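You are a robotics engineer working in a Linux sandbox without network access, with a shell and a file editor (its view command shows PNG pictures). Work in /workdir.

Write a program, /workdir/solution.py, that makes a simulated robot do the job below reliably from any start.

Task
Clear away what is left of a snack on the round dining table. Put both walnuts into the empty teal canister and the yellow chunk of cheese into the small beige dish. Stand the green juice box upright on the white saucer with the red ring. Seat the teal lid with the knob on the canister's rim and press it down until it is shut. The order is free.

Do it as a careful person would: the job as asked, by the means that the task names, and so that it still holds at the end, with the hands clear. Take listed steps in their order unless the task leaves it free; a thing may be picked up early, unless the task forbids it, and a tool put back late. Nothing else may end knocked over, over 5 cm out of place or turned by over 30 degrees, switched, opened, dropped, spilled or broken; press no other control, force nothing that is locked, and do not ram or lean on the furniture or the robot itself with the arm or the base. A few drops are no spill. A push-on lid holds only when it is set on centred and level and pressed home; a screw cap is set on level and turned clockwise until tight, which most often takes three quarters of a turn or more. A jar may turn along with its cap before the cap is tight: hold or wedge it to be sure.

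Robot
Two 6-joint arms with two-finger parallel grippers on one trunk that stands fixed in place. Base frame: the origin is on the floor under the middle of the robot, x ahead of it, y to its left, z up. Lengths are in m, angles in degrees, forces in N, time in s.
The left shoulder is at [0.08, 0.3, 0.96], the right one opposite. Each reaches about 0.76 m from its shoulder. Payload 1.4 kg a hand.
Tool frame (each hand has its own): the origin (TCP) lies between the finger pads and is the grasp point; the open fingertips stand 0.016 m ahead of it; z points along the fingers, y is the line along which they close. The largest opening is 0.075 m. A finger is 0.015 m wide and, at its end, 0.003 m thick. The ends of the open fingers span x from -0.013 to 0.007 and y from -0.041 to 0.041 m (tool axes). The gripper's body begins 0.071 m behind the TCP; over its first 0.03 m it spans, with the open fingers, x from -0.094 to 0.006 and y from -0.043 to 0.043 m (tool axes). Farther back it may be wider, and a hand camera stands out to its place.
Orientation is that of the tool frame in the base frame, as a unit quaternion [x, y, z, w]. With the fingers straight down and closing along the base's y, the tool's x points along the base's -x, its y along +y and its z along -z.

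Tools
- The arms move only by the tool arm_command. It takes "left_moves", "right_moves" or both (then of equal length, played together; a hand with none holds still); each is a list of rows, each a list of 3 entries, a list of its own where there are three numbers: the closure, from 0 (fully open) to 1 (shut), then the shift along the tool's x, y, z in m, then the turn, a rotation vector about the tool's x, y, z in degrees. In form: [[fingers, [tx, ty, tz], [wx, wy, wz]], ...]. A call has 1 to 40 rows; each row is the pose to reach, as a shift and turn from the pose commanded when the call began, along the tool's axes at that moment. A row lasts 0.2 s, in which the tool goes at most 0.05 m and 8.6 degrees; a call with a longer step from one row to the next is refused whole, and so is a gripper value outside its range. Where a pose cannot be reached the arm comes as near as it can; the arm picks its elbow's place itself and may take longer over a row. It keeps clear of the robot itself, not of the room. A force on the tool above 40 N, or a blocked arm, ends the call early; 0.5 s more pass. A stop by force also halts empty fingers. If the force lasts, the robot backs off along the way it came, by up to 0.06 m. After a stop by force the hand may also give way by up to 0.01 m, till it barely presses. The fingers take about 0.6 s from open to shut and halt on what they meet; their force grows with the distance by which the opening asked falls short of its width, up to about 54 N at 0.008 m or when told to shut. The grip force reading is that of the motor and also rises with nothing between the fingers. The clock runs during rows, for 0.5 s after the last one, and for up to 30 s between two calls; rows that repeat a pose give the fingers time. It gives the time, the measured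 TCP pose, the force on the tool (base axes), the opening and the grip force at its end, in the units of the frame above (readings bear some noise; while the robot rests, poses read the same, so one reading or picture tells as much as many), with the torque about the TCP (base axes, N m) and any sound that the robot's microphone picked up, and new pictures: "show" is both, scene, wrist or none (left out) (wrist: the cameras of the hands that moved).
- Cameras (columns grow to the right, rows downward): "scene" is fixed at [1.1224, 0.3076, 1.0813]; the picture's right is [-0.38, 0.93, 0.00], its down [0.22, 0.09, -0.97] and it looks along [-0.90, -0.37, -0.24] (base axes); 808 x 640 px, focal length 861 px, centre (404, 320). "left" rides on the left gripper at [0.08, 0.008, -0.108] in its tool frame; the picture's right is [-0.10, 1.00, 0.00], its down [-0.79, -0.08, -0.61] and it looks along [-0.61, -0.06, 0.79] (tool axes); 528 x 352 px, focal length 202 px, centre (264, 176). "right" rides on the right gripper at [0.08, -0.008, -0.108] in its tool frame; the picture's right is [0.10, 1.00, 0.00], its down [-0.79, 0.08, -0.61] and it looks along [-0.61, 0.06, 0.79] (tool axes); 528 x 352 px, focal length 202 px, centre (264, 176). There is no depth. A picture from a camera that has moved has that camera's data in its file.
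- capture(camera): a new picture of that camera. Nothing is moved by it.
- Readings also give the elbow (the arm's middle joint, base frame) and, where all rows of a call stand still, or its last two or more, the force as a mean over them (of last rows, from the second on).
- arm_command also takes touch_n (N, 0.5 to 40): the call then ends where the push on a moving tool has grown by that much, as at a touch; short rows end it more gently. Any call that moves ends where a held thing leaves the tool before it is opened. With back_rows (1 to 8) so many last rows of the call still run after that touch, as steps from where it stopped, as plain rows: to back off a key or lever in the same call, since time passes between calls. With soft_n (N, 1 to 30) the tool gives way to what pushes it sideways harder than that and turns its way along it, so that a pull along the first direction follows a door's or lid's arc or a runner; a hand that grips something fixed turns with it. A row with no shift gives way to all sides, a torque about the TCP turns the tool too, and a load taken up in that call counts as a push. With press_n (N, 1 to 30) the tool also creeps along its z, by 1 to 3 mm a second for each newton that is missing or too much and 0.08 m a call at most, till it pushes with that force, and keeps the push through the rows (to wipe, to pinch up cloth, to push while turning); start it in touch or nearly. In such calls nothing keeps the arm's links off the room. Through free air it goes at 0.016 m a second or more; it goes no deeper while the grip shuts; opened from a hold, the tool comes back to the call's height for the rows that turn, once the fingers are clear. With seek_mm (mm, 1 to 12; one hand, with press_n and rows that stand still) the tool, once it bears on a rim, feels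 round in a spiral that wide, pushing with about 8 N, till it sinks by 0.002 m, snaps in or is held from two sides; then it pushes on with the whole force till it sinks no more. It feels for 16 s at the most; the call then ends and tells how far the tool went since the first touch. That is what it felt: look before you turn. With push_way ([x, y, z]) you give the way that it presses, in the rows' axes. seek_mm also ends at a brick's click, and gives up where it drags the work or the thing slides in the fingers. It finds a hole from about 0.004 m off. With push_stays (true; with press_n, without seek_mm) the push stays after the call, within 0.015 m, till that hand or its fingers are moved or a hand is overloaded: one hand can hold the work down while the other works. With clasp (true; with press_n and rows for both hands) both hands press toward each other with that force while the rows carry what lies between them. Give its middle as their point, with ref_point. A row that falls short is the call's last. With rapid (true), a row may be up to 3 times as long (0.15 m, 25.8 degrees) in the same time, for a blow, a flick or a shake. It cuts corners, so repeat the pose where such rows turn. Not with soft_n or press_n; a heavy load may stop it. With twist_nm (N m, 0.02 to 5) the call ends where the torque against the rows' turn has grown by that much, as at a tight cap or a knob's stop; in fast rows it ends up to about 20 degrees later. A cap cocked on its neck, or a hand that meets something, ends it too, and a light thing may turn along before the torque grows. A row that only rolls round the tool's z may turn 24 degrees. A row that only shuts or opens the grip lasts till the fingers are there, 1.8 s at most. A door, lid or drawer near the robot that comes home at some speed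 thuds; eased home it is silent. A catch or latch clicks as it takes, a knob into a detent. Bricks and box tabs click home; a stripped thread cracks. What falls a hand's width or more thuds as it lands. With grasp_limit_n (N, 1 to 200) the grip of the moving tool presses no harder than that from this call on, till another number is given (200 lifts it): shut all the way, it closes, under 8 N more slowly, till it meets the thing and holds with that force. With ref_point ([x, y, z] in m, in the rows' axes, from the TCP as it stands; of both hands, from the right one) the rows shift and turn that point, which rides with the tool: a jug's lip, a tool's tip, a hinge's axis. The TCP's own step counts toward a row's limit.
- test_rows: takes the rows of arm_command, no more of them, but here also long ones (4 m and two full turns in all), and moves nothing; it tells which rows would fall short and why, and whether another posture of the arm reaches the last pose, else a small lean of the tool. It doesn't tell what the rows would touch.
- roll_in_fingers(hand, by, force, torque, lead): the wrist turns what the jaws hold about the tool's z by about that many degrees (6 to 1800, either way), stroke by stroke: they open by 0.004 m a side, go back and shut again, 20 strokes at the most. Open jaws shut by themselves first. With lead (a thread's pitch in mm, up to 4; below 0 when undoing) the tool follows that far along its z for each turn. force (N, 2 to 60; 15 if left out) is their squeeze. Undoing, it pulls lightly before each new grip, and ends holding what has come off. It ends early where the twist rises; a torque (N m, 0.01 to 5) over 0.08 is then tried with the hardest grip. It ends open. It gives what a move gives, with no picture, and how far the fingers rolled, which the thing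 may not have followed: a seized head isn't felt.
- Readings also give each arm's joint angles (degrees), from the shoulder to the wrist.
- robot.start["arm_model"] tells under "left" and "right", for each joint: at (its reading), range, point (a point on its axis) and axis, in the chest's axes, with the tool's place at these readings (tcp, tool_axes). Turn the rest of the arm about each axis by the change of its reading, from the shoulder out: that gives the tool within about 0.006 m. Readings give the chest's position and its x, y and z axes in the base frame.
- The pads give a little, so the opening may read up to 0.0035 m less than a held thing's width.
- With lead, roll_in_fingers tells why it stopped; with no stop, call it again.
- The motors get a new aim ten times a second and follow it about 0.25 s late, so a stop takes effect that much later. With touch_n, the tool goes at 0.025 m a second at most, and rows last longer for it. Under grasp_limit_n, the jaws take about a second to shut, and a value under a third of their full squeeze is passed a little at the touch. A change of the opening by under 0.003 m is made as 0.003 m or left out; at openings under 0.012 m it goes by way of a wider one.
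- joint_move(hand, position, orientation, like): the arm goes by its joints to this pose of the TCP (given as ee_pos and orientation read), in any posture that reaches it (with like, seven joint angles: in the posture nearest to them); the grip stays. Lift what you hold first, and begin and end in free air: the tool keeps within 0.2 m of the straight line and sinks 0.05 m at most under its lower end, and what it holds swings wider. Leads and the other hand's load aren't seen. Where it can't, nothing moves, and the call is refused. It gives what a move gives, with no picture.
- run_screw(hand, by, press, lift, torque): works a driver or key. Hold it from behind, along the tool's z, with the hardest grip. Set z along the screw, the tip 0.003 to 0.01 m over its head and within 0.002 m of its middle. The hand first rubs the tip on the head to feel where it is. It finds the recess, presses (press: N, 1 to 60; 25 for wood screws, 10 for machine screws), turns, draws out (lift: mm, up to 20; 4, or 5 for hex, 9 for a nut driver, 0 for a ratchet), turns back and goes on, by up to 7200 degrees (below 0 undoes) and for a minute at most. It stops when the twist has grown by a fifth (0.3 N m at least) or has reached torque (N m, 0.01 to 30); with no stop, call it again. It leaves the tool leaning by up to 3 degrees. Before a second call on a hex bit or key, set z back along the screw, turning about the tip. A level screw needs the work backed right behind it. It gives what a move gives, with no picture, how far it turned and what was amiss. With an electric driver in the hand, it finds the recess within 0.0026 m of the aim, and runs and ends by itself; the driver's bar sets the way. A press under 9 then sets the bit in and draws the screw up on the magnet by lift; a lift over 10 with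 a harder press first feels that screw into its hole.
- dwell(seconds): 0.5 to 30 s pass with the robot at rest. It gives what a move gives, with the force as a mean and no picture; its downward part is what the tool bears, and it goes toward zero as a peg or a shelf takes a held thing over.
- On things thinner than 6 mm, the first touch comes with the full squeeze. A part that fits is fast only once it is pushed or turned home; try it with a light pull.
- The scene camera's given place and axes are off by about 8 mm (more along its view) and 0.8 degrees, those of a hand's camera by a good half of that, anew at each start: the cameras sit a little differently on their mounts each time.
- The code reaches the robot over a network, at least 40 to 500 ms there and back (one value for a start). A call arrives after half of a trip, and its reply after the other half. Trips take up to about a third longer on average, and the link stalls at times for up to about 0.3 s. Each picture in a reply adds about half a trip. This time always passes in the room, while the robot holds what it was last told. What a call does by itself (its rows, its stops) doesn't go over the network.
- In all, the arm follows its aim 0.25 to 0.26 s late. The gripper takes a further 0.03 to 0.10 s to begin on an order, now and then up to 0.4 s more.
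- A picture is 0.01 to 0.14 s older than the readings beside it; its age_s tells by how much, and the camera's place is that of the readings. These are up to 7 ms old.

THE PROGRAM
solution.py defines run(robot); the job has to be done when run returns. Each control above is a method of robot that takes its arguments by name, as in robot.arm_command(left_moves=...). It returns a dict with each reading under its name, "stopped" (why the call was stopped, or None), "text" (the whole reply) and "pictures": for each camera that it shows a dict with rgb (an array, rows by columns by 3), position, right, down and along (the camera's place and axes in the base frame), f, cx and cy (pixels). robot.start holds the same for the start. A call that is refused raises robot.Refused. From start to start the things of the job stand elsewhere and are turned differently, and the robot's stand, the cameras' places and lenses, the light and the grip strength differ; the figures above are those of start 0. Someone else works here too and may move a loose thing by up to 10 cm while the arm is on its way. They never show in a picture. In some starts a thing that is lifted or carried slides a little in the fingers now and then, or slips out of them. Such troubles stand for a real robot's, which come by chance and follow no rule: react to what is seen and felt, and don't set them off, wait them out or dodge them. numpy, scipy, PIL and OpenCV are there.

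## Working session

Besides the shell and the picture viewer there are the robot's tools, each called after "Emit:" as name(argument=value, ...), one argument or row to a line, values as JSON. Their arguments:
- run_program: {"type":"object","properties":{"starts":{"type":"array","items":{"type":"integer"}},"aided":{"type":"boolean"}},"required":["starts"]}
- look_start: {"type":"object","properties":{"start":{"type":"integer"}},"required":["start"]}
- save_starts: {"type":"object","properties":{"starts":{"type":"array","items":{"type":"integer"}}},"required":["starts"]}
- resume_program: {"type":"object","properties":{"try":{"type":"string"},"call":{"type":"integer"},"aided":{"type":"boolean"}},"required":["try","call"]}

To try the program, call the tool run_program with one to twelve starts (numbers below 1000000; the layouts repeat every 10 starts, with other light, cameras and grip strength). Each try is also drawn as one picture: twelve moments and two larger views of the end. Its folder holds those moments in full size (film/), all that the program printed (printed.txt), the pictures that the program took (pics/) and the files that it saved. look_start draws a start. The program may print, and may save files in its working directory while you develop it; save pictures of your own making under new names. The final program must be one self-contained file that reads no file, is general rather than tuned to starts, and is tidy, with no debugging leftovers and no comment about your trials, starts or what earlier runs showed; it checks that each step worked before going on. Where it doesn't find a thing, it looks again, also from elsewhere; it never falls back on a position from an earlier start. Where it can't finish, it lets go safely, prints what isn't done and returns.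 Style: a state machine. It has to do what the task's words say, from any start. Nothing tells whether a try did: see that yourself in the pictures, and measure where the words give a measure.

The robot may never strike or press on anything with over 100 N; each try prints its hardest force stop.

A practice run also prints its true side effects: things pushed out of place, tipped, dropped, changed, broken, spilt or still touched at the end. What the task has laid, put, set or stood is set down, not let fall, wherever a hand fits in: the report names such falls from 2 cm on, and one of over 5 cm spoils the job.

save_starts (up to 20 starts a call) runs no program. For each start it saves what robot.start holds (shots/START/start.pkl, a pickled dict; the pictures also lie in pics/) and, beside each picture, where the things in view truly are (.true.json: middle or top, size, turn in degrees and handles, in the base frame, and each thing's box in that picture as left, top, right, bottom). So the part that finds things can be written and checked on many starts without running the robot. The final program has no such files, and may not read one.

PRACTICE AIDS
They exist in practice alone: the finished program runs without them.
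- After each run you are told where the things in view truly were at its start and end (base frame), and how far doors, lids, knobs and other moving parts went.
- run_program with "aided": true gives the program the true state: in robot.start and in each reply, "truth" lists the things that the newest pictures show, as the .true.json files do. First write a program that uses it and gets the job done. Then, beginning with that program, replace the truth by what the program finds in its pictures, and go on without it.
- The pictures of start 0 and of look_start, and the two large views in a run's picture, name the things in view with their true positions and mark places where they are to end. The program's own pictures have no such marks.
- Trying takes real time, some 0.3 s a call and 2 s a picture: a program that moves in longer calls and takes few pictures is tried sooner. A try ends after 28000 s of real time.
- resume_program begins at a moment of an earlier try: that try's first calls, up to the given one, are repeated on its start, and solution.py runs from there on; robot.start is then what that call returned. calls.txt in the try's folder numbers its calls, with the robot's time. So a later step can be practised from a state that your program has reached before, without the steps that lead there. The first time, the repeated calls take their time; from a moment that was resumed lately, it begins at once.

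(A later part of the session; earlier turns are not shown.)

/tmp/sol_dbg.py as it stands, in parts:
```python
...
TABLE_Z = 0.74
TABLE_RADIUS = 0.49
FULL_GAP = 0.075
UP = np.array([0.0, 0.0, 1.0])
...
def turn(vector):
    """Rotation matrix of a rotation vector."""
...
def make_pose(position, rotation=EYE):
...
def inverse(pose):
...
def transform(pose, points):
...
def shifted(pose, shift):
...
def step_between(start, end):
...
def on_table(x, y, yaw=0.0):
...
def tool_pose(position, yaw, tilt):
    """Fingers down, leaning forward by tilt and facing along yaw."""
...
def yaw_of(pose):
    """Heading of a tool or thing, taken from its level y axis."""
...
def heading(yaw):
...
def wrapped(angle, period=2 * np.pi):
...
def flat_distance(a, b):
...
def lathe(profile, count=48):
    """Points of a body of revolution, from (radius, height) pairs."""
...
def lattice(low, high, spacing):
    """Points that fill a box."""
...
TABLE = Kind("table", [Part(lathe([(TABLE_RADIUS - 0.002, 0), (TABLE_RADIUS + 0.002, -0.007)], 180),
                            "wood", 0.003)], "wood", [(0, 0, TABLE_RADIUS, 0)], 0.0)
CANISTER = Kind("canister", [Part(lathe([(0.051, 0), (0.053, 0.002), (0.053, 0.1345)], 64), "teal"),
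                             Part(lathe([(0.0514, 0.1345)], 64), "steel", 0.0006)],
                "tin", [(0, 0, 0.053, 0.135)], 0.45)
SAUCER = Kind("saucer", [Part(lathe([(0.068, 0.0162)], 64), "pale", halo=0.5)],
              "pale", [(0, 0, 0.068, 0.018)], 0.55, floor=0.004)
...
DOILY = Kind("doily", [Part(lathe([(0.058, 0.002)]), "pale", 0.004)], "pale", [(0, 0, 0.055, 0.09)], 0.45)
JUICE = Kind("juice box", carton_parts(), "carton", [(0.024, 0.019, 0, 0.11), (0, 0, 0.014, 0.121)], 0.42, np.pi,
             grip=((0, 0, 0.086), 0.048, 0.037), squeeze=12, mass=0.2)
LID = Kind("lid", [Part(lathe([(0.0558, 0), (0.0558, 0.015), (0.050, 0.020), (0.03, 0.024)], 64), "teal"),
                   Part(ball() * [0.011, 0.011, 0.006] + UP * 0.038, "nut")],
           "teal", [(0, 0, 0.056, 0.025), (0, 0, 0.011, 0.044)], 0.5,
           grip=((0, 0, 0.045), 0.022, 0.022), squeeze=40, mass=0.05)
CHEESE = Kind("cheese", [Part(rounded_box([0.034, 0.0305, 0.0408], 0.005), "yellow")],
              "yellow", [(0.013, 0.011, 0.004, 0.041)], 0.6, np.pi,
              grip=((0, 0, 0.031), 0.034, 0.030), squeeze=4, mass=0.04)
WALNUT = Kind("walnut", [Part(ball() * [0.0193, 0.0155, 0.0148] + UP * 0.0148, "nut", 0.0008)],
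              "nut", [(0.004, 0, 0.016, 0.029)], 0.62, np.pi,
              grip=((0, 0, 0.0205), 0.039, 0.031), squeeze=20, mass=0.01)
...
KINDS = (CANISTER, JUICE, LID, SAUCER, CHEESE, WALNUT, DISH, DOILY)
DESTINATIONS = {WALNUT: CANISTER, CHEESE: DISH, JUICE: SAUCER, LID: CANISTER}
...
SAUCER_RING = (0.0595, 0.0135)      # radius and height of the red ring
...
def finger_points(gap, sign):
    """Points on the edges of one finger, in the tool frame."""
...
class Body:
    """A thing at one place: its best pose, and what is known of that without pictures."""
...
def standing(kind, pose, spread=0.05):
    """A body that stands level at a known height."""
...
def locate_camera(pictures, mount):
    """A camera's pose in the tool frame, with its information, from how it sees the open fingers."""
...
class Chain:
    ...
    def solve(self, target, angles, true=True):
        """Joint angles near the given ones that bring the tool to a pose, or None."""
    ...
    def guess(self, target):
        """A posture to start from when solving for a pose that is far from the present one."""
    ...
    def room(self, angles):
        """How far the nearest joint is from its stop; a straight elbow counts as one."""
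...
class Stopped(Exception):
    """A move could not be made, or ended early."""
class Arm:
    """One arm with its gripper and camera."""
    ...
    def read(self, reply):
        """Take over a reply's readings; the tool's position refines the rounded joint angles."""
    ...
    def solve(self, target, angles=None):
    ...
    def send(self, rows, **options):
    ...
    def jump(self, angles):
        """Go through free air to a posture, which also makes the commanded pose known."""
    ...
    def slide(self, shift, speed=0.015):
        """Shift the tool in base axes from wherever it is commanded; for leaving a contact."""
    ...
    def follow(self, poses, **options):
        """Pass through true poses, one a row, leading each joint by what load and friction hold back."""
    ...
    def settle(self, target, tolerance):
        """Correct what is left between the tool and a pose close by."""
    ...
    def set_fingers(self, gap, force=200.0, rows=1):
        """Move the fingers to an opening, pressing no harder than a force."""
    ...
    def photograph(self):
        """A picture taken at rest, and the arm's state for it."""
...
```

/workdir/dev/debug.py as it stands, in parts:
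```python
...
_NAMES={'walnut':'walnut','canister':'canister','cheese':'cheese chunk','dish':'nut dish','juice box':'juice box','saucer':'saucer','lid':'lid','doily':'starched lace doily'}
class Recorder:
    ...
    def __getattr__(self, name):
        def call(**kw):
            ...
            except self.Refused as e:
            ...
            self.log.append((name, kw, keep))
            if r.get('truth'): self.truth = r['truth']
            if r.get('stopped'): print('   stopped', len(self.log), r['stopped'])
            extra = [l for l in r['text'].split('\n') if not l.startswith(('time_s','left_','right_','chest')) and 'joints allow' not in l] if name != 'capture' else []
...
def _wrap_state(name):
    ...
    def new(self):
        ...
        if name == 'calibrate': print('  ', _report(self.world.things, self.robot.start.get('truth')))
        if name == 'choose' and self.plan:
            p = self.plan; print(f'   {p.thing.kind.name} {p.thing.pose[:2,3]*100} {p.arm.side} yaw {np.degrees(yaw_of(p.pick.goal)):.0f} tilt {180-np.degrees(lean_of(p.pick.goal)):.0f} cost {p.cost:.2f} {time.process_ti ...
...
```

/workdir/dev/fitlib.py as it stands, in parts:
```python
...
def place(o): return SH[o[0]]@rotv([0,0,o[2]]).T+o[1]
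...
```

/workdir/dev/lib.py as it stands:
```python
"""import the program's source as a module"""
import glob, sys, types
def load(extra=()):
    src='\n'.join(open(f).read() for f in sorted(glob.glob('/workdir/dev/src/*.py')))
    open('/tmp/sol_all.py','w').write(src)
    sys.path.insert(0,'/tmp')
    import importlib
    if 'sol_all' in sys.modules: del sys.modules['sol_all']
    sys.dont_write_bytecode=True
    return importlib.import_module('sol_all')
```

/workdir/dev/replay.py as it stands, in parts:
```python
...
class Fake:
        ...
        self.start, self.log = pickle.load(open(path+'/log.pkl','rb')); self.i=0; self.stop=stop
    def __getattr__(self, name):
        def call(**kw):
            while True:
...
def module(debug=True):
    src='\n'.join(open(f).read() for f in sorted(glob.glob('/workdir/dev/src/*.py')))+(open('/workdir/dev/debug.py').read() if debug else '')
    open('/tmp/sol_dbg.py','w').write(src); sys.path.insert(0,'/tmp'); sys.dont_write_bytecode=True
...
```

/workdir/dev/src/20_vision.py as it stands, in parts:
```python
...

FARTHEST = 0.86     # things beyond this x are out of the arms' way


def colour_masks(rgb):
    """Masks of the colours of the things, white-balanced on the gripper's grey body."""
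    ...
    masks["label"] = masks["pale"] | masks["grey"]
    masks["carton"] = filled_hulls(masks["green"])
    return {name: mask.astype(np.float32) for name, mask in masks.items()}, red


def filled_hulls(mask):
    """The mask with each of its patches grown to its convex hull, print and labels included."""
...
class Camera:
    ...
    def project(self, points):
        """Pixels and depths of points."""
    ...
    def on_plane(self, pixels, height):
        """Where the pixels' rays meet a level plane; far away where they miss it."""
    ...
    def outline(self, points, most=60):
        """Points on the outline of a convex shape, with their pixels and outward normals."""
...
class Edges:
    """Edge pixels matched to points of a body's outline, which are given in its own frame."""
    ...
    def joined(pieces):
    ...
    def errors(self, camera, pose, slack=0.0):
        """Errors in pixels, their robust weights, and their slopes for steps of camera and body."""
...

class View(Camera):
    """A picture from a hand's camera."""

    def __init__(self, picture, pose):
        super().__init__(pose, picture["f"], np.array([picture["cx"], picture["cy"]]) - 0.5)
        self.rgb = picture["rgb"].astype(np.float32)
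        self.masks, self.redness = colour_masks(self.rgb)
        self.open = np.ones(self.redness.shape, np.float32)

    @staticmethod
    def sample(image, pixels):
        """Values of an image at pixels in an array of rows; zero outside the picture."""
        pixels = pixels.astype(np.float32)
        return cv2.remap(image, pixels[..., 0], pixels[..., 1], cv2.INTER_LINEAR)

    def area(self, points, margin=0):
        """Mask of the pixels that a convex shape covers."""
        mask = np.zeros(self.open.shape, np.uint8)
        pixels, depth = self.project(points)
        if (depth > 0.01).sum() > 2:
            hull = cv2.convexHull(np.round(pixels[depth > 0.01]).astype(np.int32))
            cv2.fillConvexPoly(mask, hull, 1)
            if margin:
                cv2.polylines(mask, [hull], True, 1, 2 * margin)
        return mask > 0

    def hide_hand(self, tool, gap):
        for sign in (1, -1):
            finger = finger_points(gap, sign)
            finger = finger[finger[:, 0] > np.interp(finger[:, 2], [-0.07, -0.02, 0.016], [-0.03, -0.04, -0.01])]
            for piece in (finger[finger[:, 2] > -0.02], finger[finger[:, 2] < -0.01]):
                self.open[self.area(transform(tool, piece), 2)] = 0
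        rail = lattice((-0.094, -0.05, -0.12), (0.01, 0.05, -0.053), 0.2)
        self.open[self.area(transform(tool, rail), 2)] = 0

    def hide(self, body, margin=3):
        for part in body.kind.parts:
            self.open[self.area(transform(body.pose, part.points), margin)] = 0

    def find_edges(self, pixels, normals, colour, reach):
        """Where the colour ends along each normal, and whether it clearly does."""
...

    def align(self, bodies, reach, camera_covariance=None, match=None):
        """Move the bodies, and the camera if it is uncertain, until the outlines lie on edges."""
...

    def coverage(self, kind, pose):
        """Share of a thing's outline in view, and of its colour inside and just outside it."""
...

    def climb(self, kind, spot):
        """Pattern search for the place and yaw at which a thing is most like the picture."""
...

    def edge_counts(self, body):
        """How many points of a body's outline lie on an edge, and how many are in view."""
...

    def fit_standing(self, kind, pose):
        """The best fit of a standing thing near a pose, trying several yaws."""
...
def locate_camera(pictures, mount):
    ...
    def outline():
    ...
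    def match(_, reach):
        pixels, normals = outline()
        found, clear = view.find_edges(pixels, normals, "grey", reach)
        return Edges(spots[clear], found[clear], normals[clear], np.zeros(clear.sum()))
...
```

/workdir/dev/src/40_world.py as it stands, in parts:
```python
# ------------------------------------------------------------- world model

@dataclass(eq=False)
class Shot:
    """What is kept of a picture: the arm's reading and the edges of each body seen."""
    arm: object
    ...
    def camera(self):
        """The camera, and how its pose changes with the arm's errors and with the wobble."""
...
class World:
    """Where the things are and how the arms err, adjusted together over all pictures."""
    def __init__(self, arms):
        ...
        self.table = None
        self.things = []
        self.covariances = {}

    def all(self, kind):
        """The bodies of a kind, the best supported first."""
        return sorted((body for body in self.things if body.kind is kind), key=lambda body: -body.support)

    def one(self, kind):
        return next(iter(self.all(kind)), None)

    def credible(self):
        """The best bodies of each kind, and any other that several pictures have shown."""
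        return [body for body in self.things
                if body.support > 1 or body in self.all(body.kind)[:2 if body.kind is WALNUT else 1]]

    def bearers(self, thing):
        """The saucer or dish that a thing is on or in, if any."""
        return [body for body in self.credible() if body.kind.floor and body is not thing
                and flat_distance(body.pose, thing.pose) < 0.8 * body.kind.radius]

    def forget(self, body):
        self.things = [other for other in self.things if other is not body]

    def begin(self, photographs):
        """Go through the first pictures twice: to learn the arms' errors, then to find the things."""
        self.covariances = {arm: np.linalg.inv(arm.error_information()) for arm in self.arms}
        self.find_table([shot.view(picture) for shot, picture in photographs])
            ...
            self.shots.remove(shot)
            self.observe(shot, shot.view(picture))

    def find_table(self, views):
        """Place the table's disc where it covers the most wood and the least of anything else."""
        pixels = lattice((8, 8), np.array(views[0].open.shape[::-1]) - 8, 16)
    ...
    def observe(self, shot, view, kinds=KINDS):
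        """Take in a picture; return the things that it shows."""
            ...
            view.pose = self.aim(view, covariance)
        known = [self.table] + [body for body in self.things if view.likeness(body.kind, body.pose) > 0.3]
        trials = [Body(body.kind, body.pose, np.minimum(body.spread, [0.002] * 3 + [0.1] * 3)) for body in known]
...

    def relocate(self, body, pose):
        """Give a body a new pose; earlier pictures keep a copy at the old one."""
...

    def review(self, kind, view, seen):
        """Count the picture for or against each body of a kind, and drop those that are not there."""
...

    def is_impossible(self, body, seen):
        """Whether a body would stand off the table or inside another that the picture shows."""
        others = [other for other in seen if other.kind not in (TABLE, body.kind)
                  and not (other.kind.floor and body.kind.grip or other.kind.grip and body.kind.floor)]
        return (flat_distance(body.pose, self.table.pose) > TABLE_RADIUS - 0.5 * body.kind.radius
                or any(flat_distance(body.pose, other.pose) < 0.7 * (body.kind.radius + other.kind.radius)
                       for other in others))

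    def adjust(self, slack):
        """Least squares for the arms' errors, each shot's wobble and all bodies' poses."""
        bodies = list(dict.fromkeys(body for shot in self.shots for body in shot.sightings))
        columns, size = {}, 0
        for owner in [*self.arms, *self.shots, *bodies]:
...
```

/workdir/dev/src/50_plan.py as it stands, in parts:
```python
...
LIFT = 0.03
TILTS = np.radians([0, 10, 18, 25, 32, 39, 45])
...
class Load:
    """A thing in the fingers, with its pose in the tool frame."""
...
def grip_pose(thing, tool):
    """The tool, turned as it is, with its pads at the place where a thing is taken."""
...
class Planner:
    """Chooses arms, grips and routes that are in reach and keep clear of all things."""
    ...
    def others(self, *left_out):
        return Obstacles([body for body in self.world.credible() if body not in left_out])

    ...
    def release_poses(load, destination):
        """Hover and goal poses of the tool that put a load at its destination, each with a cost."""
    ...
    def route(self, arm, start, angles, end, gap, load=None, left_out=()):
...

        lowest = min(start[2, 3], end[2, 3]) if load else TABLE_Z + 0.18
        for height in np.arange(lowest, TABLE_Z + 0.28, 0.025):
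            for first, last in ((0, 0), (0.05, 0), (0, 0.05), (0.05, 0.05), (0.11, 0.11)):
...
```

```bash
cd /workdir; python - <<'E'
import re
p='dev/src/20_vision.py'; s=open(p).read()
s=s.replace('''FARTHEST = 0.86     # things beyond this x are out of the arms' way
''','''FARTHEST = 0.86     # things beyond this x are out of the arms' way
BEHIND_ALL = 9.0
''')
s=s.replace('''    masks["carton"] = filled_hulls(masks["green"])
''','''    masks["carton"] = filled_hulls(masks["green"])
    masks["print"] = masks["carton"] | masks["label"]
''')
a=s.index('class View(Camera):'); b=s.index('    def align(self, bodies')
s=s[:a]+'''class View(Camera):
    """A picture from a hand's camera."""

    def __init__(self, picture, pose):
        super().__init__(pose, picture["f"], np.array([picture["cx"], picture["cy"]]) - 0.5)
        self.rgb = picture["rgb"].astype(np.float32)
        self.masks, self.redness = colour_masks(self.rgb)
        self.hand = np.zeros(self.redness.shape, bool)      # pixels of the hand and its load
        self.front = np.full(self.redness.shape, BEHIND_ALL, np.float32)    # rank of the nearest known thing

    @staticmethod
    def sample(image, pixels, method=cv2.INTER_LINEAR):
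        """Values of an image at pixels in an array of rows; zero outside the picture."""
        pixels = pixels.astype(np.float32)
        return cv2.remap(image, pixels[..., 0], pixels[..., 1], method)

    def rank(self, kind, pose):
        """A thing's place in the order from near to far; what bears others lies behind them."""
        if kind is TABLE:
            return BEHIND_ALL
        return 1 + flat_distance(self.pose, pose) - (pose[2, 3] - TABLE_Z) + (kind.radius if kind.floor else 0.0)

    def is_open(self, pixels, rank):
        """Which pixels are in the picture and not covered by anything nearer."""
        return self.sample(self.front, pixels, cv2.INTER_NEAREST) > rank - 0.02

    def area(self, points, margin=0):
        """Mask of the pixels that a convex shape covers."""
        mask = np.zeros(self.hand.shape, np.uint8)
        pixels, depth = self.project(points)
        if (depth > 0.01).sum() > 2:
            hull = cv2.convexHull(np.round(pixels[depth > 0.01]).astype(np.int32))
            cv2.fillConvexPoly(mask, hull, 1)
            if margin:
                cv2.polylines(mask, [hull], True, 1, 2 * margin)
        return mask > 0

    def silhouette(self, body, margin):
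        return np.any([self.area(transform(body.pose, part.points), margin) for part in body.kind.parts], axis=0)

    def hide_hand(self, tool, gap):
        for sign in (1, -1):
            finger = finger_points(gap, sign)
            finger = finger[finger[:, 0] > np.interp(finger[:, 2], [-0.07, -0.02, 0.016], [-0.03, -0.04, -0.01])]
            for piece in (finger[finger[:, 2] > -0.02], finger[finger[:, 2] < -0.01]):
                self.hand |= self.area(transform(tool, piece), 2)
        self.hand |= self.area(transform(tool, lattice((-0.094, -0.05, -0.12), (0.01, 0.05, -0.053), 0.2)), 2)
        self.arrange([])

    def hide_load(self, body):
        self.hand |= self.silhouette(body, 3)
        self.arrange([])

    def arrange(self, bodies):
        """Note which of these bodies is in front at each pixel."""
        self.front = np.where(self.hand, 0.0, BEHIND_ALL).astype(np.float32)
        for body in bodies:
            area = self.silhouette(body, 1)
            self.front[area] = np.minimum(self.front[area], self.rank(body.kind, body.pose))

    def find_edges(self, pixels, normals, colour, reach, rank):
        """Where the colour ends along each normal, and whether it clearly does."""
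        steps = np.arange(-reach - 3, reach + 3.1, 0.5)
        lines = pixels[:, None] + steps[None, :, None] * normals[:, None]
        inside = self.sample(self.masks[colour], lines)
        middles = np.arange(6, len(steps) - 6)
        kernel = np.r_[[0.2] * 4, 0.3, 0.1, 0, -0.1, -0.3, [-0.2] * 4]
        drop = np.lib.stride_tricks.sliding_window_view(inside, 13, axis=1) @ kernel
        best = np.argmax(drop - 0.15 * np.abs(steps[middles]) / reach, axis=1)
        rows = np.arange(len(pixels))
        window = lines[rows[:, None], middles[best, None] + np.arange(-6, 7)]
        rgb = self.sample(self.rgb, window)
        inner, outer = rgb[:, 1:4].mean(axis=1), rgb[:, -4:-1].mean(axis=1)
        fall = -np.diff(np.einsum("nkc,nc->nk", rgb, inner - outer), axis=1)
        fall = np.maximum(fall - 0.4 * fall.max(axis=1, keepdims=True), 0)
        offset = fall @ (np.arange(12) - 5.5) / 2 / (fall.sum(axis=1) + 1e-9)
        crisp = np.linalg.norm(inner - outer, axis=1) > 0.08 * np.linalg.norm(inner + outer, axis=1)
        clear = (drop[rows, best] > 0.75) & crisp & self.is_open(window, rank).all(axis=1)
        return pixels + (steps[middles[best]] + offset)[:, None] * normals, clear

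    def outlines(self, body):
        """Each part that faces the camera, with its outline."""
        for part in body.kind.parts:
            points = transform(body.pose, part.points)
            sight = self.pose[:3, 3] - points.mean(axis=0)
            if part.facing is None or sight @ body.pose[:3, :3] @ part.facing > 0.15 * np.linalg.norm(sight):
                spots, pixels, normals = self.outline(points, 150 if body.kind is TABLE else 60)
                if len(spots):
                    yield part, spots, pixels, normals

    def match(self, body, reach):
        pieces = [(np.zeros((0, 3)), np.zeros((0, 2)), np.zeros((0, 2)), np.zeros(0))]
        for part, spots, pixels, normals in self.outlines(body):
            found, clear = self.find_edges(pixels, normals, part.colour, reach, self.rank(body.kind, body.pose))
            pieces.append((transform(inverse(body.pose), spots[clear]), (found - part.halo * normals)[clear],
                           normals[clear], np.full(clear.sum(), part.roughness)))
        return Edges.joined(pieces)

'''+s[b:]
a=s.index('    def coverage(self, kind, pose):'); b=s.index('    def climb(self')
s=s[:a]+'''    def coverage(self, kind, pose, colour=None):
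        """Share of a thing that is in view, and the share of its colour inside and just outside it."""
        _, pixels, normals = self.outline(transform(pose, kind.parts[0].points), 32)
        if len(pixels) < 6:
            return 0.0, 0.0, 0.0
        middle = pixels.mean(axis=0)
        size = np.linalg.norm(pixels - middle, axis=1).mean()
        rings = np.array([middle + share * (pixels - middle) for share in (0.3, 0.6, 0.85)]
                         + [pixels + max(2.5, share * size) * normals for share in (0.12, 0.3)])
        seen = self.is_open(rings, self.rank(kind, pose))
        hits = self.sample(self.masks[colour or kind.fill], rings) * seen
        return (seen[2].mean(), hits[:3].sum() / (seen[:3].sum() + 2), hits[3:].sum() / (seen[3:].sum() + 2))

    def likeness(self, kind, pose):
        in_view, inside, outside = self.coverage(kind, pose)
        return (inside - outside) * min(1.0, 0.5 + in_view)

    def edge_counts(self, body):
        """How many points of a body's outline lie on an edge, are in view, and stand out in colour."""
        in_view = distinct = 0
        for part, _, pixels, normals in self.outlines(body):
            beside = np.array([pixels - 3 * normals, pixels + 3 * normals])
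            seen = self.is_open(beside, self.rank(body.kind, body.pose)).all(axis=0)
            in_view += seen.sum()
            distinct += (seen & (self.sample(self.masks[part.colour], beside)[1] < 0.5)).sum()
        edges = self.match(body, 3)
        error = edges.errors(self, body.pose)[0]
        tolerance = 0.9 + self.focal * edges.roughness / self.project(transform(body.pose, edges.points))[1]
        return (1 / (1 + (error / tolerance) ** 4)).sum(), in_view, distinct

    def agreement(self, body):
        matched, in_view, _ = self.edge_counts(body)
        return matched - 0.3 * (in_view - matched)

    def own_colours(self, body):
        """Share of a body that is in view, and the share of that which has its colours."""
        return self.coverage(body.kind, body.pose, "print" if body.kind is JUICE else None)[:2]

    def confirms(self, body):
        """Whether what the picture shows of a known body fits it."""
        matched, _, distinct = self.edge_counts(body)
        return matched > max(8, 0.7 * body.kind.clarity * distinct) and self.own_colours(body)[1] > 0.65

    def refutes(self, body):
        """Whether the picture shows something else in a body's place."""
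        in_view, inside = self.own_colours(body)
        bare = self.coverage(body.kind, body.pose, "wood")[1]
        return in_view > 0.25 and bare > 0.55 or in_view > 0.6 and inside < 0.1

    def reveals(self, body):
        """Whether the picture by itself is proof of a body: its colour inside, and edges all along it."""
        in_view, inside, outside = self.coverage(body.kind, body.pose)
        if in_view < 0.5 or inside < 0.7 or inside - outside < 0.35:
            return False
        matched, expected, _ = self.edge_counts(body)
        if matched < body.kind.clarity * expected:
            return False
        return body.kind not in (SAUCER, DOILY) or self.shows_red_ring(body.pose) == (body.kind is SAUCER)

    def shows_red_ring(self, pose):
        radius, height = SAUCER_RING
        rings = np.array([self.project(transform(pose, lathe([(radius + extra, height)])))[0]
                          for extra in (-0.015, -0.002, 0, 0.002)])
        seen = self.is_open(rings, self.rank(SAUCER, pose)).all(axis=0)
        red = self.sample(self.redness, rings)
        pale = self.sample(self.masks["pale"], rings)[0] > 0.5
        line = (red[1:].max(axis=0) - red[0] > 0.08) & pale
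        return (line & seen).sum() > 0.6 * max(seen.sum(), 10)

    def candidates(self, kind, table, free):
        """Likely poses on the table for a kind of thing among the free pixels, best first."""
        colour = "teal" if kind is CANISTER else kind.fill
        mask = cv2.erode(((self.masks[colour] > 0) & free).astype(np.uint8), np.ones((3, 3), np.uint8))
        count, labels = cv2.connectedComponents(mask)
        shape = kind.parts[0].points
        found = []
        for label in range(1, count):
            pixels = np.argwhere(labels == label)[:, ::-1]
            if len(pixels) < 12:
                continue
            pixels = np.vstack([pixels.mean(axis=0), pixels[np.linspace(0, len(pixels) - 1, 60).astype(int)]])
            spots = self.on_plane(pixels, TABLE_Z + (shape[:, 2].min() + shape[:, 2].max()) / 2)[:, :2]
            spots = spots[(np.linalg.norm(spots - table.pose[:2, 3], axis=1) < TABLE_RADIUS) & (spots[:, 0] < FARTHEST)]
            spots = spots[np.sort(np.unique(np.round(spots / (0.5 * kind.radius)), axis=0, return_index=True)[1])]
            scores = [self.likeness(kind, on_table(*spot)) for spot in spots]
            if scores and max(scores) > 0.15:
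                found.append(self.climb(kind, spots[np.argmax(scores)]))
        return [pose for score, pose in sorted(found, key=lambda entry: -entry[0]) if score > 0.35]

'''+s[b:]
a=s.index('    def edge_counts(self, body):', s.index('    def climb(self')); b=s.index('    def fit_standing(self')
s=s[:a]+s[b:]
s=s.replace('view.find_edges(pixels, normals, "grey", reach)','view.find_edges(pixels, normals, "grey", reach, 1.0)')
open(p,'w').write(s)
E
grep -n "open" dev/src/40_world.py dev/t_world.py; cat dev/t_world.py | head -50
```

```text
dev/src/40_world.py:80:        pixels = lattice((8, 8), np.array(views[0].open.shape[::-1]) - 8, 16)
dev/src/40_world.py:85:                         * view.sample(view.open, pixels[None])[0])
dev/src/40_world.py:127:        seen, open_before = {self.table: trials[self.table]}, view.open.copy()
dev/src/40_world.py:135:        view.open = open_before
dev/src/40_world.py:151:            view.open[area] = 0
dev/t_world.py:30:    log=pickle.load(open(path,'rb'))
dev/t_world.py:52:        vis=v.sample(v.open,px[None]).mean()
import sys, pickle, time; sys.path.insert(0,'/workdir/dev')
import numpy as np, cv2
from lib import load
from montage import montage
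S=load(); globals().update({k:v for k,v in vars(S).items() if not k.startswith('__')})
np.set_printoptions(precision=1,suppress=True,linewidth=160)
NAMES={'walnut':'walnut','canister':'canister','cheese':'cheese chunk','dish':'nut dish','juice box':'juice box','saucer':'saucer','lid':'lid','doily':'starched lace doily'}
class R: pass
def gauge(world,truth):
    A,B=[],[]
    for b in world.things:
        if b.kind.name in('canister','saucer','lid','walnut','cheese'):
            c=[t for t in truth if t['name']==NAMES[b.kind.name] and t['size'][0]>0.029]
            t=min(c,key=lambda t:np.linalg.norm(np.array(t['centre'][:2])-b.pose[:2,3]))
            if np.linalg.norm(np.array(t['centre'][:2])-b.pose[:2,3])<.03: A.append(t['centre'][:2]); B.append(b.pose[:2,3])
    A=np.array(A)@[1,1j]; B=np.array(B)@[1,1j]; k=np.polyfit(A,B,1)
    return k
def report(world,truth):
    k=gauge(world,truth); out=[f'scale {abs(k[0]):.4f}']
    for b in world.things:
        c=[t for t in truth if t['name']==NAMES[b.kind.name] and t['size'][0]>0.029]
        if not c: out.append(f'{b.kind.name}:?'); continue
        z=complex(*b.pose[:2,3]); t=min(c,key=lambda t:abs(np.polyval(k,complex(*t['centre'][:2]))-z))
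        d=(z-np.polyval(k,complex(*t['centre'][:2])))*1e3*np.exp(-1j*np.radians(t['yaw']))
        s=f"{b.kind.name}:({d.real:.1f},{d.imag:.1f}"
        if b.kind.period: s+=f",{np.degrees(wrapped(yaw_of(b.pose)-np.radians(t['yaw'])-np.angle(k[0]),np.pi)):.0f}°"
        out.append(s+')')
    return ' '.join(out)
def process(path,verbose=False):
    log=pickle.load(open(path,'rb'))
    r=R(); r.start=log[0]; truth=log[0]['truth']
    arms={s:Arm(r,s) for s in ('left','right')}
    for s,a in arms.items():
        a.mount,a.mount_information=locate_camera([e['pic'] for e in log[1:] if e['side']==s and e['tag']=='survey'],a.mount)
    world=World(list(arms.values())); items=[]
    for e in log[1:]:
        a=arms[e['side']]; a.read(e['reply']); p=e['pic']
        items.append((Shot(a,a.angles,a.chain.loads(a.angles),a.gap,Camera(None,p['f'],np.array([p['cx'],p['cy']])-.5)),p,e['tag']))
    world.begin([(s,p) for s,p,t in items if t=='survey']); print('survey',report(world,truth))
    for s,p,t in items:
        if t!='survey':
            seen=world.observe(s,s.view(p))
            if verbose: print(t,[b.kind.name for b in seen],report(world,truth))
    print('all   ',report(world,truth))
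    return world,items,truth
def crops(world,items,kind,pose,wire,n=12,size=330):
    out=[]
    for s,p,t in items:
        v=s.view(p); px,d=v.project(transform(pose,kind.points()))
        if d.min()<.03: continue
```

```bash
cd /workdir; python - <<'E'
p='dev/src/40_world.py'; s=open(p).read()
s=s.replace('''# ------------------------------------------------------------- world model
''','''# ------------------------------------------------------------- world model

ESTABLISHED = 3     # pictures after which a body counts as really there

''')
a=s.index('        self.things = []\n'); b=s.index('    def begin(self')
s=s[:a]+'''        self.things = []
        self.stock = {kind: 2 if kind in (WALNUT, DOILY) else 1 for kind in KINDS}     # how many should be in sight
        self.covariances = {}

    def all(self, kind):
        """The bodies of a kind, the best supported first."""
        return sorted((body for body in self.things if body.kind is kind), key=lambda body: -body.support)

    def best(self, kind):
        return self.all(kind)[:self.stock[kind]]

    def one(self, kind):
        return next(iter(self.best(kind)), None)

    def missing(self):
        return [kind for kind in KINDS if kind is not DOILY and len(self.all(kind)) < self.stock[kind]]

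    def bearers(self, thing):
        """The saucer or dish that a thing is on or in, if any."""
        return [body for body in self.things if body.kind.floor and body is not thing
                and flat_distance(body.pose, thing.pose) < 0.8 * body.kind.radius]

    def forget(self, body):
        self.things = [other for other in self.things if other is not body]

'''+s[b:]
s=s.replace('''            self.observe(shot, shot.view(picture))

    def find_table''','''            self.observe(shot, shot.view(picture))
        self.things = [body for kind in KINDS for body in self.best(kind) if kind is not DOILY or body.support > 1]

    def find_table''')
s=s.replace("np.array(views[0].open.shape[::-1])","np.array(views[0].hand.shape[::-1])")
s=s.replace("* view.sample(view.open, pixels[None])[0])","* view.is_open(pixels[None], BEHIND_ALL)[0])")
a=s.index('        known = [self.table] + ['); b=s.index('    def relocate(self')
s=s[:a]+'''        view.arrange(self.things)
        known = [self.table] + [body for body in self.things if view.own_colours(body)[1] > 0.5]
        trials = [Body(body.kind, body.pose, np.minimum(body.spread, [0.002] * 3 + [0.1] * 3)) for body in known]
        view.align(trials, 11 if blur > 1.5 else 4, covariance)
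        seen = {body: trial for body, trial in zip(known, trials) if body is self.table or view.confirms(trial)}
        self.review(view, seen)
        for kind in kinds:
            if sum(body.kind is kind and body.support >= ESTABLISHED for body in seen) < self.stock[kind]:
                self.search(kind, view, seen)
        view.arrange(self.things)
        if blur > 3:
            view.align(list(seen.values()), 7, covariance)
        shot.sightings = {body: view.match(trial, 2) for body, trial in seen.items()}
        self.shots.append(shot)
        self.adjust(view.focal * 0.01 if blur > 3 else 1.0)
        view.pose = shot.camera()[0].pose
        return [body for body in seen if body is not self.table]

    def review(self, view, seen):
        """Count the picture for or against each body, and drop those that are not there."""
        for body in self.things:
            if body in seen:
                body.support = min(body.support + view.reveals(seen[body]), 3 * ESTABLISHED)
            elif view.refutes(body):
                body.support = 0
            elif body.support < ESTABLISHED and view.own_colours(body)[0] > 0.85:
                body.support -= 1
        self.things = [body for body in self.things if body.support > 0]

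    def search(self, kind, view, seen):
        """Find things of a kind afresh; add the new ones, and move known ones that fit much better there."""
        others = [body for body in self.things if body.kind is not kind or body in seen and body.support >= ESTABLISHED]
        view.arrange(others)
        free = ~view.hand
        for body in others:
            free &= ~(view.silhouette(body, 2) & (view.masks[body.kind.fill] > 0 if body.kind.floor else True))
        for pose in view.candidates(kind, self.table, free)[:4]:
            floors = [bearer.kind.floor for bearer in self.bearers(Body(kind, pose, None))] if kind.grip else []
            body = view.fit_standing(kind, shifted(pose, UP * max(floors, default=0.0)))
            if not view.reveals(body) or self.is_impossible(body, seen):
                continue
            old = next((old for old in self.all(kind) if flat_distance(old.pose, body.pose) < 1.5 * kind.radius), None)
            if old is None:
                self.things.append(body)
            elif view.agreement(body) > 1.3 * max(view.agreement(seen.get(old, old)), 0) + 6:
                self.relocate(old, body.pose)
            else:
                continue
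            seen[old or body] = standing(kind, body.pose, 0.01)

'''+s[b:]
a=s.index('    def review(self, kind, view, seen):'); b=s.index('    def adjust(self')
s=s[:a]+'''    def is_impossible(self, body, seen):
        """Whether a body would be off the table, inside one in the picture, or far from where its like are."""
        others = [other for other in seen if other.kind not in (TABLE, body.kind)
                  and not (other.kind.floor and body.kind.grip or other.kind.grip and body.kind.floor)]
        sure = [other for other in self.all(body.kind) if other.support >= ESTABLISHED]
        return (flat_distance(body.pose, self.table.pose) > TABLE_RADIUS - 0.5 * body.kind.radius
                or any(flat_distance(body.pose, other.pose) < 0.7 * (body.kind.radius + other.kind.radius)
                       for other in others)
                or len(sure) >= self.stock[body.kind]
                and all(other in seen or flat_distance(body.pose, other.pose) > 0.14 for other in sure))

'''+s[b:]
open(p,'w').write(s)

p='dev/src/50_plan.py'; s=open(p).read()
s=s.replace("for body in self.world.credible() if body not in left_out","for body in self.world.things if body not in left_out")
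s=s.replace("lowest = min(start[2, 3], end[2, 3]) if load else TABLE_Z + 0.18","lowest = max(start[2, 3], end[2, 3]) if load else TABLE_Z + 0.18")
s=s.replace("np.arange(lowest, TABLE_Z + 0.28, 0.025)","np.arange(lowest, max(lowest + 0.01, TABLE_Z + 0.28), 0.025)")
open(p,'w').write(s)
E
cat > dev/src/60_task.py <<'E'
# ----------------------------------------------------------- state machine

# Places from which the left hand views the table (x, y, z, yaw, tilt); mirrored for the right one.
OUTLOOKS = ((0.33, 0.38, 0.98, -40, 5), (0.27, 0.30, 0.98, 0, 0), (0.30, 0.12, 0.98, -45, 0),
            (0.30, 0.10, 0.98, 5, 8), (0.38, 0.16, 0.96, -65, 10), (0.42, 0.14, 0.97, -15, 12),
            (0.44, 0.24, 0.97, 15, 15))
PARKING = (0.26, 0.48, 1.0, 40, 6)
OVER_ALL = TABLE_Z + CANISTER.height + 0.025
MOST_TRIES = 6
MOST_SETBACKS = 4
MOST_SURVEYS = 2
MOST_STEPS = 200


class State(Enum):
    CALIBRATE = auto()
    SURVEY = auto()
    CHOOSE = auto()
    APPROACH = auto()
    GRASP = auto()
    CARRY = auto()
    SET_DOWN = auto()
    PRESS = auto()
    CHECK = auto()
    RECOVER = auto()
    FINISH = auto()


def station(arm, place):
    x, y, z, yaw, tilt = place
    return tool_pose([x, arm.sign * y, z], arm.sign * np.radians(yaw), np.radians(tilt))


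class Task:
    def __init__(self, robot):
        self.robot = robot
        self.arms = [Arm(robot, side) for side in ("left", "right")]
        self.world = World(self.arms)
        self.planner = Planner(self.world)
        self.plan = self.load = self.destination = self.place = self.placed = None
        self.walnuts_in = 0
        self.lid_shut = False
        self.tries = dict.fromkeys(DESTINATIONS, 0)
        self.surveys = self.setbacks = 0
        self.generator = np.random.default_rng(0)

    def run(self):
        state = State.CALIBRATE
        for _ in range(MOST_STEPS):
            try:
                state = getattr(self, state.name.lower())()
            except Stopped as reason:
                print(f"{state.name}: {reason}")
                state = State.RECOVER
            if state is State.FINISH:
                break
        self.finish()

    # Looking and moving

    def load_of(self, arm):
        return self.load if self.load and arm is self.plan.arm else None

    def look(self, arm):
        """Take a picture into the world model; return the things that it shows."""
        shot, picture = arm.photograph()
        view = shot.view(picture)
        if self.load_of(arm):
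            view.hide_load(self.fit_load(view, shot.tool()))
        seen = self.world.observe(shot, view)
        arm.wobble = shot.wobble.copy()
        return seen

    def fit_load(self, view, tool):
        """Find how the held thing now sits in the fingers."""
        kind = self.load.kind
        spread = np.array([0.01, 0.002, 0.01, 0.03, 0.25 if kind is LID else 0.01, 0.05])
        before, after = (Body(kind, tool @ self.load.grip, spread, tool[:3, :3]) for _ in range(2))
        view.align([after], 16)
        if view.confirms(after) and view.agreement(after) > 1.2 * view.agreement(before) + 4:
            self.load.grip = inverse(tool) @ after.pose
            return after
        return before

    def travel(self, arm, goal):
        """Move clear of all things to a pose."""
        load = self.load_of(arm)
        waypoints = self.planner.route(arm, arm.tool, arm.angles, goal, arm.gap, load)
        if waypoints is None:
            raise Stopped("no clear route")
        arm.follow([pose for a, b in pairwise(waypoints) for pose in line(a, b, 0.025 if load else 0.04)])

    def rise(self, arm, height):
        """Bring the tool up to a height, drawing it back where it would not reach."""
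        start = arm.tool
        inward = (arm.chain.pivots[0] - start[:3, 3]) * [1, 1, 0]
        for back in (0.0, 0.3, 0.7):
            goal = shifted(start, (UP + back * inward / np.linalg.norm(inward)) * max(height - start[2, 3], 0.0))
            angles = arm.solve(goal)
            if angles is not None and arm.chain.room(angles) > 0:
                break
        arm.follow(line(start, goal, 0.012))

    def seek(self, arm, kind, place):
        """Look for a thing round a place, from above all things; return whether one was seen."""
        load, tool = self.load_of(arm), arm.tool
        bearing = np.arctan2(*(place - arm.chain.pivots[0])[1::-1])
        height = OVER_ALL + (tool[2, 3] - (tool @ load.grip)[2, 3] if load else 0.03)
        for back, side in ((0.12, 0.0), (0.08, 0.09), (0.08, -0.09), (0.18, 0.0)):
            point = place * [1, 1, 0] + UP * height - back * heading(bearing) + side * heading(bearing + np.pi / 2)
            views = ([make_pose(point, turn(UP * (bearing - yaw_of(tool))) @ tool[:3, :3])] if load
                     else [tool_pose(point, bearing - 5 * side, tilt) for tilt in TILTS[:5]])
            for view in views:
                if self.planner.route(arm, arm.tool, arm.angles, view, arm.gap, load):
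                    self.travel(arm, view)
                    if any(body.kind is kind and flat_distance(body.pose, make_pose(place)) < 0.14
                           for body in self.look(arm)):
                        return True
                    break
        return False

    def visit(self, arm, place):
        """Bring an empty hand to a place high over the table."""
        goal = station(arm, place)
        if np.linalg.norm(step_between(arm.tool, goal)[:3]) < 0.02:
            return
        if self.world.table is None:
            arm.jump(arm.solve(goal, arm.chain.guess(goal)))
        else:
            self.travel(arm, goal)

    def other(self, arm):
        return self.arms[arm is self.arms[0]]

    # What is left to do

    def is_placed(self, body):
        return any(bearer.kind is DESTINATIONS[body.kind] for bearer in self.world.bearers(body))

    def undone(self):
        done = {WALNUT: self.walnuts_in >= 2, LID: self.lid_shut,
                **{kind: any(map(self.is_placed, self.world.best(kind))) for kind in (CHEESE, JUICE)}}
        return [kind for kind in DESTINATIONS if not done[kind]]

    # States

    def calibrate(self):
        """View the table with both hands; find the cameras, the arms' errors and the things."""
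        for arm in self.arms:
            arm.slide(UP * 0.08, 0.03)
        self.visit(self.arms[1], PARKING)
        photographs = []
        for arm in self.arms:
            own = []
            for place in OUTLOOKS:
                self.visit(arm, place)
                own.append(arm.photograph())
            self.visit(arm, PARKING)
            arm.mount, arm.mount_information = locate_camera([picture for _, picture in own], arm.mount)
            photographs += own
        self.world.begin(photographs)
        return State.CHOOSE

    def survey(self):
        """Look again from several places, a little different each time, until what was missing is found."""
        self.surveys += 1
        searching = bool(self.world.missing())
        for arm in self.arms:
            self.visit(self.other(arm), PARKING)
            arm.set_fingers(FULL_GAP)
            for place in OUTLOOKS:
                self.visit(arm, place + self.generator.uniform(-1, 1, 5) * [0.015, 0.03, 0.005, 15, 0])
                self.look(arm)
                if searching and not self.world.missing():
                    self.surveys = 0
                    return State.CHOOSE
        return State.CHOOSE

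    def choose(self):
        """Pick the job that is easiest now. The lid waits until the rest is done or given up."""
        if self.world.missing() and self.surveys < MOST_SURVEYS:
            return State.SURVEY
        kinds = [kind for kind in self.undone() if self.tries[kind] < MOST_TRIES * (2 if kind is WALNUT else 1)
                 and self.world.one(DESTINATIONS[kind])]
        for group in ([kind for kind in kinds if kind is not LID], [kind for kind in kinds if kind is LID]):
            jobs = [(thing, self.world.one(DESTINATIONS[kind])) for kind in group for thing in self.world.best(kind)]
            for method in (self.planner.plan, self.planner.plan_by_stopover):
                plans = [plan for job in jobs if (plan := method(*job))]
                if plans:
                    self.plan, self.setbacks = min(plans, key=lambda plan: plan.cost), 0
                    return State.APPROACH
            if jobs and self.surveys < MOST_SURVEYS:
                return State.SURVEY
        return State.FINISH

    def approach(self):
        """Hover over the thing and see whether all is still as planned."""
        arm, thing, pick = self.plan.arm, self.plan.thing, self.plan.pick
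        planned = thing.pose.copy()
        self.visit(self.other(arm), PARKING)
        arm.set_fingers(pick.gap)
        self.travel(arm, pick.hover)
        if thing not in self.look(arm):
            print(f"The {thing.kind.name} is not where it was")
            if (thing in self.world.things or self.world.missing()) and not self.seek(arm, thing.kind, planned[:3, 3]):
                self.world.forget(thing)
            return State.CHOOSE
        change = step_between(planned, thing.pose)
        turned = thing.kind is not WALNUT and abs(wrapped(change[5], np.pi)) > 0.08
        obstacles = self.planner.others(thing, *self.world.bearers(thing))
        if (np.linalg.norm(change[:2]) > 0.008 or turned
                or not self.planner.approach(arm, pick.hover, grip_pose(thing, pick.goal), pick.gap, obstacles)):
            return State.CHOOSE
        return State.GRASP

    def grasp(self):
        """Go down round the thing, look once more, shut the fingers and lift it."""
        arm, thing, pick = self.plan.arm, self.plan.thing, self.plan.pick
        self.tries[thing.kind] += 1
        goal = grip_pose(thing, pick.goal)
        arm.follow(line(arm.tool, shifted(goal, UP * 0.002), 0.012))
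        self.look(arm)
        if thing not in self.world.things or flat_distance(goal, grip_pose(thing, goal)) > 0.008:
            raise Stopped(f"the {thing.kind.name} has moved")
        arm.settle(grip_pose(thing, goal), 0.002)
        grip = inverse(arm.tool) @ thing.pose
        grip[1, 3] = 0.0
        arm.set_fingers(0.0, thing.kind.squeeze, 3)
        if abs(arm.gap - self.plan.width) > 0.008:
            raise Stopped(f"the fingers did not close on the {thing.kind.name}")
        self.world.forget(thing)
        self.take(Load(thing.kind, grip, arm.gap))
        arm.follow(line(arm.tool, shifted(arm.tool, UP * LIFT), 0.01))
        self.look(arm)
        return State.CARRY

    def take(self, load):
        self.load = load
        self.world.stock[load.kind] -= 1
        self.plan.arm.chain.payload = (load.kind.mass, transform(load.grip, UP * load.kind.height / 2))

    def drop_record(self):
        """Note that the hand is empty and its load is on the table again."""
        self.world.stock[self.load.kind] += 1
        self.plan.arm.chain.payload = (0.0, np.zeros(3))
        self.load = None

    def is_holding(self):
        return self.load is not None and abs(self.plan.arm.gap - self.load.width) < 0.008

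    def carry(self):
        """Bring the load over its destination and see whether that is still there."""
        arm = self.plan.arm
        if not self.is_holding():
            raise Stopped(f"the {self.load.kind.name} has slipped out")
        self.destination = self.plan.stopover or self.world.one(DESTINATIONS[self.load.kind])
        self.place = self.destination and self.planner.placing(arm, self.load, self.destination)
        if not self.place:
            if self.plan.stopover and self.setbacks > MOST_SETBACKS:
                return State.FINISH
            self.choose_stopover()
            raise Stopped("no way to the destination")
        planned = self.destination.pose.copy()
        self.travel(arm, self.place.hover)
        if self.destination not in self.look(arm) and not self.plan.stopover:
            if self.destination in self.world.things or self.world.missing():
                self.seek(arm, self.destination.kind, planned[:3, 3])
            raise Stopped(f"the {self.destination.kind.name} is not where it was")
        if flat_distance(planned, self.destination.pose) > 0.008:
            raise Stopped(f"the {self.destination.kind.name} has moved")
        return State.SET_DOWN

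    def choose_stopover(self):
        arm = self.plan.arm
        held = Body(self.load.kind, arm.tool @ self.load.grip, None)
        self.plan.stopover = next((spot for spot in self.planner.free_places(held, self.plan.thing.pose[:3, 3])[:30]
                                   if self.planner.placing(arm, self.load, spot)), None)

    def release_pose(self):
        """Where the tool has to be, as load and destination were last seen."""
        poses = self.planner.release_poses(self.load, self.destination)
        return min((goal for _, goal, _ in poses), key=lambda goal: np.linalg.norm(step_between(goal, self.place.goal)))

    def set_down(self):
        """Line the load up just over its destination, lower it and let go."""
        arm, above = self.plan.arm, self.place.hover[2, 3] - self.place.goal[2, 3] - 0.008
        for _ in range(2 if self.load.kind is LID else 1):
            arm.follow(line(arm.tool, shifted(self.release_pose(), UP * above), 0.01))
            self.look(arm)
        if not self.is_holding():
            raise Stopped(f"the {self.load.kind.name} has slipped out")
        if not (self.plan.stopover or self.destination in self.world.things):
            raise Stopped(f"the {self.destination.kind.name} is not where it was")
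        goal = self.release_pose()
        arm.settle(shifted(goal, UP * above), 0.001 if self.load.kind is LID else 0.0025)
        if self.load.kind is LID and not self.plan.stopover:
            return State.PRESS
        arm.follow(line(arm.tool, goal, 0.008))
        if arm.tool[2, 3] > goal[2, 3] + 0.002 and arm.force[2] < 4:
            arm.follow([goal])
        self.let_go()
        return State.CHECK

    def let_go(self):
        """Open the fingers a little and take the hand up off the thing."""
        arm, load = self.plan.arm, self.load
        self.placed = Body(load.kind, arm.tool @ load.grip, np.array([0.01, 0.01, 0.003, 0.1, 0.1, 0.3]),
                           support=ESTABLISHED)
        arm.set_fingers(load.width + 0.012, rows=2)
        self.drop_record()
        if load.kind is WALNUT and not self.plan.stopover:
            self.walnuts_in += 1
            self.world.stock[WALNUT] -= 1
            self.placed = None
        else:
            self.world.things.append(self.placed)
        top = TABLE_Z + self.destination.kind.height
        self.rise(arm, max(top, self.placed.pose[2, 3] + load.kind.height if self.placed else 0.0) + 0.035)

    def press(self):
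        arm = self.plan.arm
        goal = self.release_pose()
        arm.follow(line(arm.tool, shifted(goal, UP * 0.012), 0.006))
        print("lid", ((arm.tool @ self.load.grip)[:3, 3] - self.destination.pose[:3, 3]) * 1e3)
        self.look(arm)
        for force in (5, 15, 28):
            reply = arm.send([[arm.closure, [0, 0, 0], [0, 0, 0]]] * 12, press_n=force, push_way=(arm.tool[:3, :3].T @ -UP).tolist())
            arm.command = None
            print("pressed", force, arm.force, np.degrees(step_between(goal, arm.tool)[3:]))
            self.look(arm)
            print("lid", ((arm.tool @ self.load.grip)[:3, 3] - self.destination.pose[:3, 3]) * 1e3)
        self.let_go()
        self.lid_shut = True
        return State.CHECK

    def check(self):
        """See that the thing is where it was put."""
        arm, placed = self.plan.arm, self.placed
        seen = self.look(arm)
        if placed and placed not in seen and not self.seek(arm, placed.kind, placed.pose[:3, 3]):
            self.world.forget(placed)
        return State.CHOOSE

    def recover(self):
        """Get clear after a move that failed, and go on from what the hand then holds."""
        self.setbacks += 1
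        if self.plan is None:
            return State.FINISH
        arm = self.plan.arm
        if self.is_holding():
            arm.slide(UP * 0.01)
            if self.setbacks > MOST_SETBACKS and not self.plan.stopover:
                self.choose_stopover()
            return State.CARRY
        lost = self.load
        if lost:
            self.drop_record()
        arm.set_fingers(max(arm.gap, self.plan.pick.gap))
        arm.slide(UP * 0.03)
        self.look(arm)
        if lost and lost.kind in self.world.missing():
            self.seek(arm, lost.kind, arm.tool[:3, 3])
        return State.CHOOSE

    def finish(self):
        for arm in self.arms:
            self.visit(arm, PARKING)
        for kind in self.undone():
            print(f"Not done: the {kind.name}")


def run(robot):
    Task(robot).run()
E
python - <<'E'
p='/workdir/dev/debug.py'; s=open(p).read()
s=s.replace("            if r.get('truth'): self.truth = r['truth']\n","""            if r.get('truth'): self.events(r['truth'], r); self.truth = r['truth']
""")
s=s.replace("    def __getattr__(self, name):\n","""        self.known = [dict(t) for t in robot.start.get('truth') or []]; self.held = None
    def events(self, truth, r):
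        for t in truth:
            same = [k for k in self.known if k['name']==t['name'] and (t['name']!='walnut' or len([k for k in self.known if k['name']=='walnut'])>=2 or np.linalg.norm(np.subtract(k['centre'],t['centre']))<.03)]
            if not same: self.known.append(dict(t)); continue
            k = min(same, key=lambda k: np.linalg.norm(np.subtract(k['centre'],t['centre'])))
            d = np.subtract(t['centre'],k['centre'])
            if (np.linalg.norm(d)>.0021 or abs(t['tilt']-k['tilt'])>3) and t['name']!=self.held:
                print(f"   EVENT call {len(self.log)} {t['name']} moved {d*1e3} to {t['centre']} yaw {k['yaw']}->{t['yaw']} tilt {t['tilt']}")
            k.update(t)
    def __getattr__(self, name):
""")
s=s.replace("        if name == 'choose' and self.plan:","        if name == 'choose' and r is State.APPROACH:")
s+='''_take = Task.take
def _tk(self, load): self.robot.held = _NAMES[load.kind.name]; return _take(self, load)
Task.take = _tk
_dr = Task.drop_record
def _drp(self): self.robot.held = None; return _dr(self)
Task.drop_record = _drp
'''
open(p,'w').write(s)
E
(time python dev/replay.py runs/009_start8 121) 2>&1 | grep -v follow | cut -c1-250
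```

```text
== calibrate (call 0)
   canister(5.0,-4.6) juice box(2.9,-5.8,-1°) lid(6.8,-6.2) saucer(2.9,-5.2) cheese(1.0,-7.2,-1°) walnut(3.0,-3.0,-2°) walnut(4.3,-5.3,-5°) dish(1.6,-5.5) doily(-4.5,-7.7)
== choose (call 45)
   juice box [ 46.7 -22.7] right yaw -7 tilt 18 cost 1.76 5.8s
== approach (call 45)
   o014 right wob [ 0.2 -0.6  0. ] juice box(3.2,-5.9,-1°) saucer(3.0,-5.2) cheese(1.2,-7.3,-1°) walnut(4.5,-4.8,-2°) doily(-4.0,-7.6)
== grasp (call 49)
   o015 right wob [-0.1 -0.2 -0.4] juice box(3.7,-5.8,-1°) saucer(3.2,-5.1) cheese(1.4,-7.4,-1°) walnut(4.6,-4.3,-3°)
   EVENT call 57 lid moved [ 0.  0. 29.] to [0.464, -0.22, 0.885] yaw -6.0->-6.0 tilt 1
   held fit d [-5.1  0.1  4.7] [-0.2  0.2 -0.6] lean 0.6 z 26.7 gap 35.8 juice box(9.8,-6.9,-0°) [([0.769, 0.887], 0)]
   o016 right wob [ 0.3  0.2 -0.4] saucer(3.3,-5.1) cheese(1.5,-7.4,-1°) walnut(4.9,-4.1,-3°)
== carry (call 59)
   EVENT call 60 lid moved [-67. 148.  18.] to [0.397, -0.072, 0.903] yaw -6.0->30.0 tilt 5
   held same d [0. 0. 0.] [0. 0. 0.] lean 4.6 z 45.5 gap 35.8 juice box(9.3,1.4,0°) [([0.785, 0.907], 5)]
   o017 right wob [ 0.5 -0.6 -0.6] canister(5.2,-4.3) saucer(3.4,-5.0) walnut(3.2,-2.7,-3°) doily(-3.2,-7.2)
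== set_down (call 62)
   EVENT call 63 lid moved [ -1.  -1. -10.] to [0.396, -0.073, 0.893] yaw 30.0->30.0 tilt 5
   held same d [0. 0. 0.] [0. 0. 0.] lean 4.6 z 35.3 gap 35.8 juice box(10.7,0.7,0°) [([0.776, 0.897], 5)]
   o018 right wob [ 0.1 -0.  -0.5] canister(5.2,-4.2) saucer(3.5,-5.0) walnut(3.3,-2.6,-4°) doily(-2.8,-7.1)
   EVENT call 66 lid moved [  0.   0. -26.] to [0.396, -0.073, 0.867] yaw 30.0->30.0 tilt 5
   EVENT call 67 lid moved [ 7.  4. -7.] to [0.403, -0.069, 0.86] yaw 30.0->30.0 tilt 1
   EVENT call 68 lid moved [2. 1. 0.] to [0.405, -0.068, 0.86] yaw 30.0->30.0 tilt 0
   text 69 ['']
   text 70 ['']
   text 71 ['']
   text 72 ['']
   text 73 ['']
   text 74 ['']
   text 75 ['']
== check (call 75)
   o019 right wob [-0.  -0.5 -1.2] canister(5.3,-4.2) saucer(3.6,-5.0) walnut(3.3,-2.6,-5°) doily(-2.8,-7.3)
== choose (call 77)
== survey (call 77)
   text 80 ['']
Traceback (most recent call last):
  File "/workdir/dev/replay.py", line 34, in <module>
    S,task=replay(sys.argv[1], int(sys.argv[2]) if len(sys.argv)>2 else None)
           ~~~~~~^^^^^^^^^^^^^^^^^^^^^^^^^^^^^^^^^^^^^^^^^^^^^^^^^^^^^^^^^^^^
  File "/workdir/dev/replay.py", line 30, in replay
    try: task.run()
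         ~~~~~~~~^^
  File "/tmp/sol_dbg.py", line 1423, in run
    state = getattr(self, state.name.lower())()
  File "/tmp/sol_dbg.py", line 1800, in new
    r = old(self)
  File "/tmp/sol_dbg.py", line 1545, in survey
    self.look(arm)
    ~~~~~~~~~^^^^^
  File "/tmp/sol_dbg.py", line 1438, in look
    shot, picture = arm.photograph()
                    ~~~~~~~~~~~~~~^^
  File "/tmp/sol_dbg.py", line 860, in photograph
    picture = self.robot.capture(camera=self.side)["pictures"][self.side]
              ~~~~~~~~~~~~~~~~~~~~~~~~~~~~~~~~~~~~~~~~~~~~~~~~^^^^^^^^^^^
KeyError: 'left'

real	0m17.685s
user	0m20.649s
sys	0m0.379s
```

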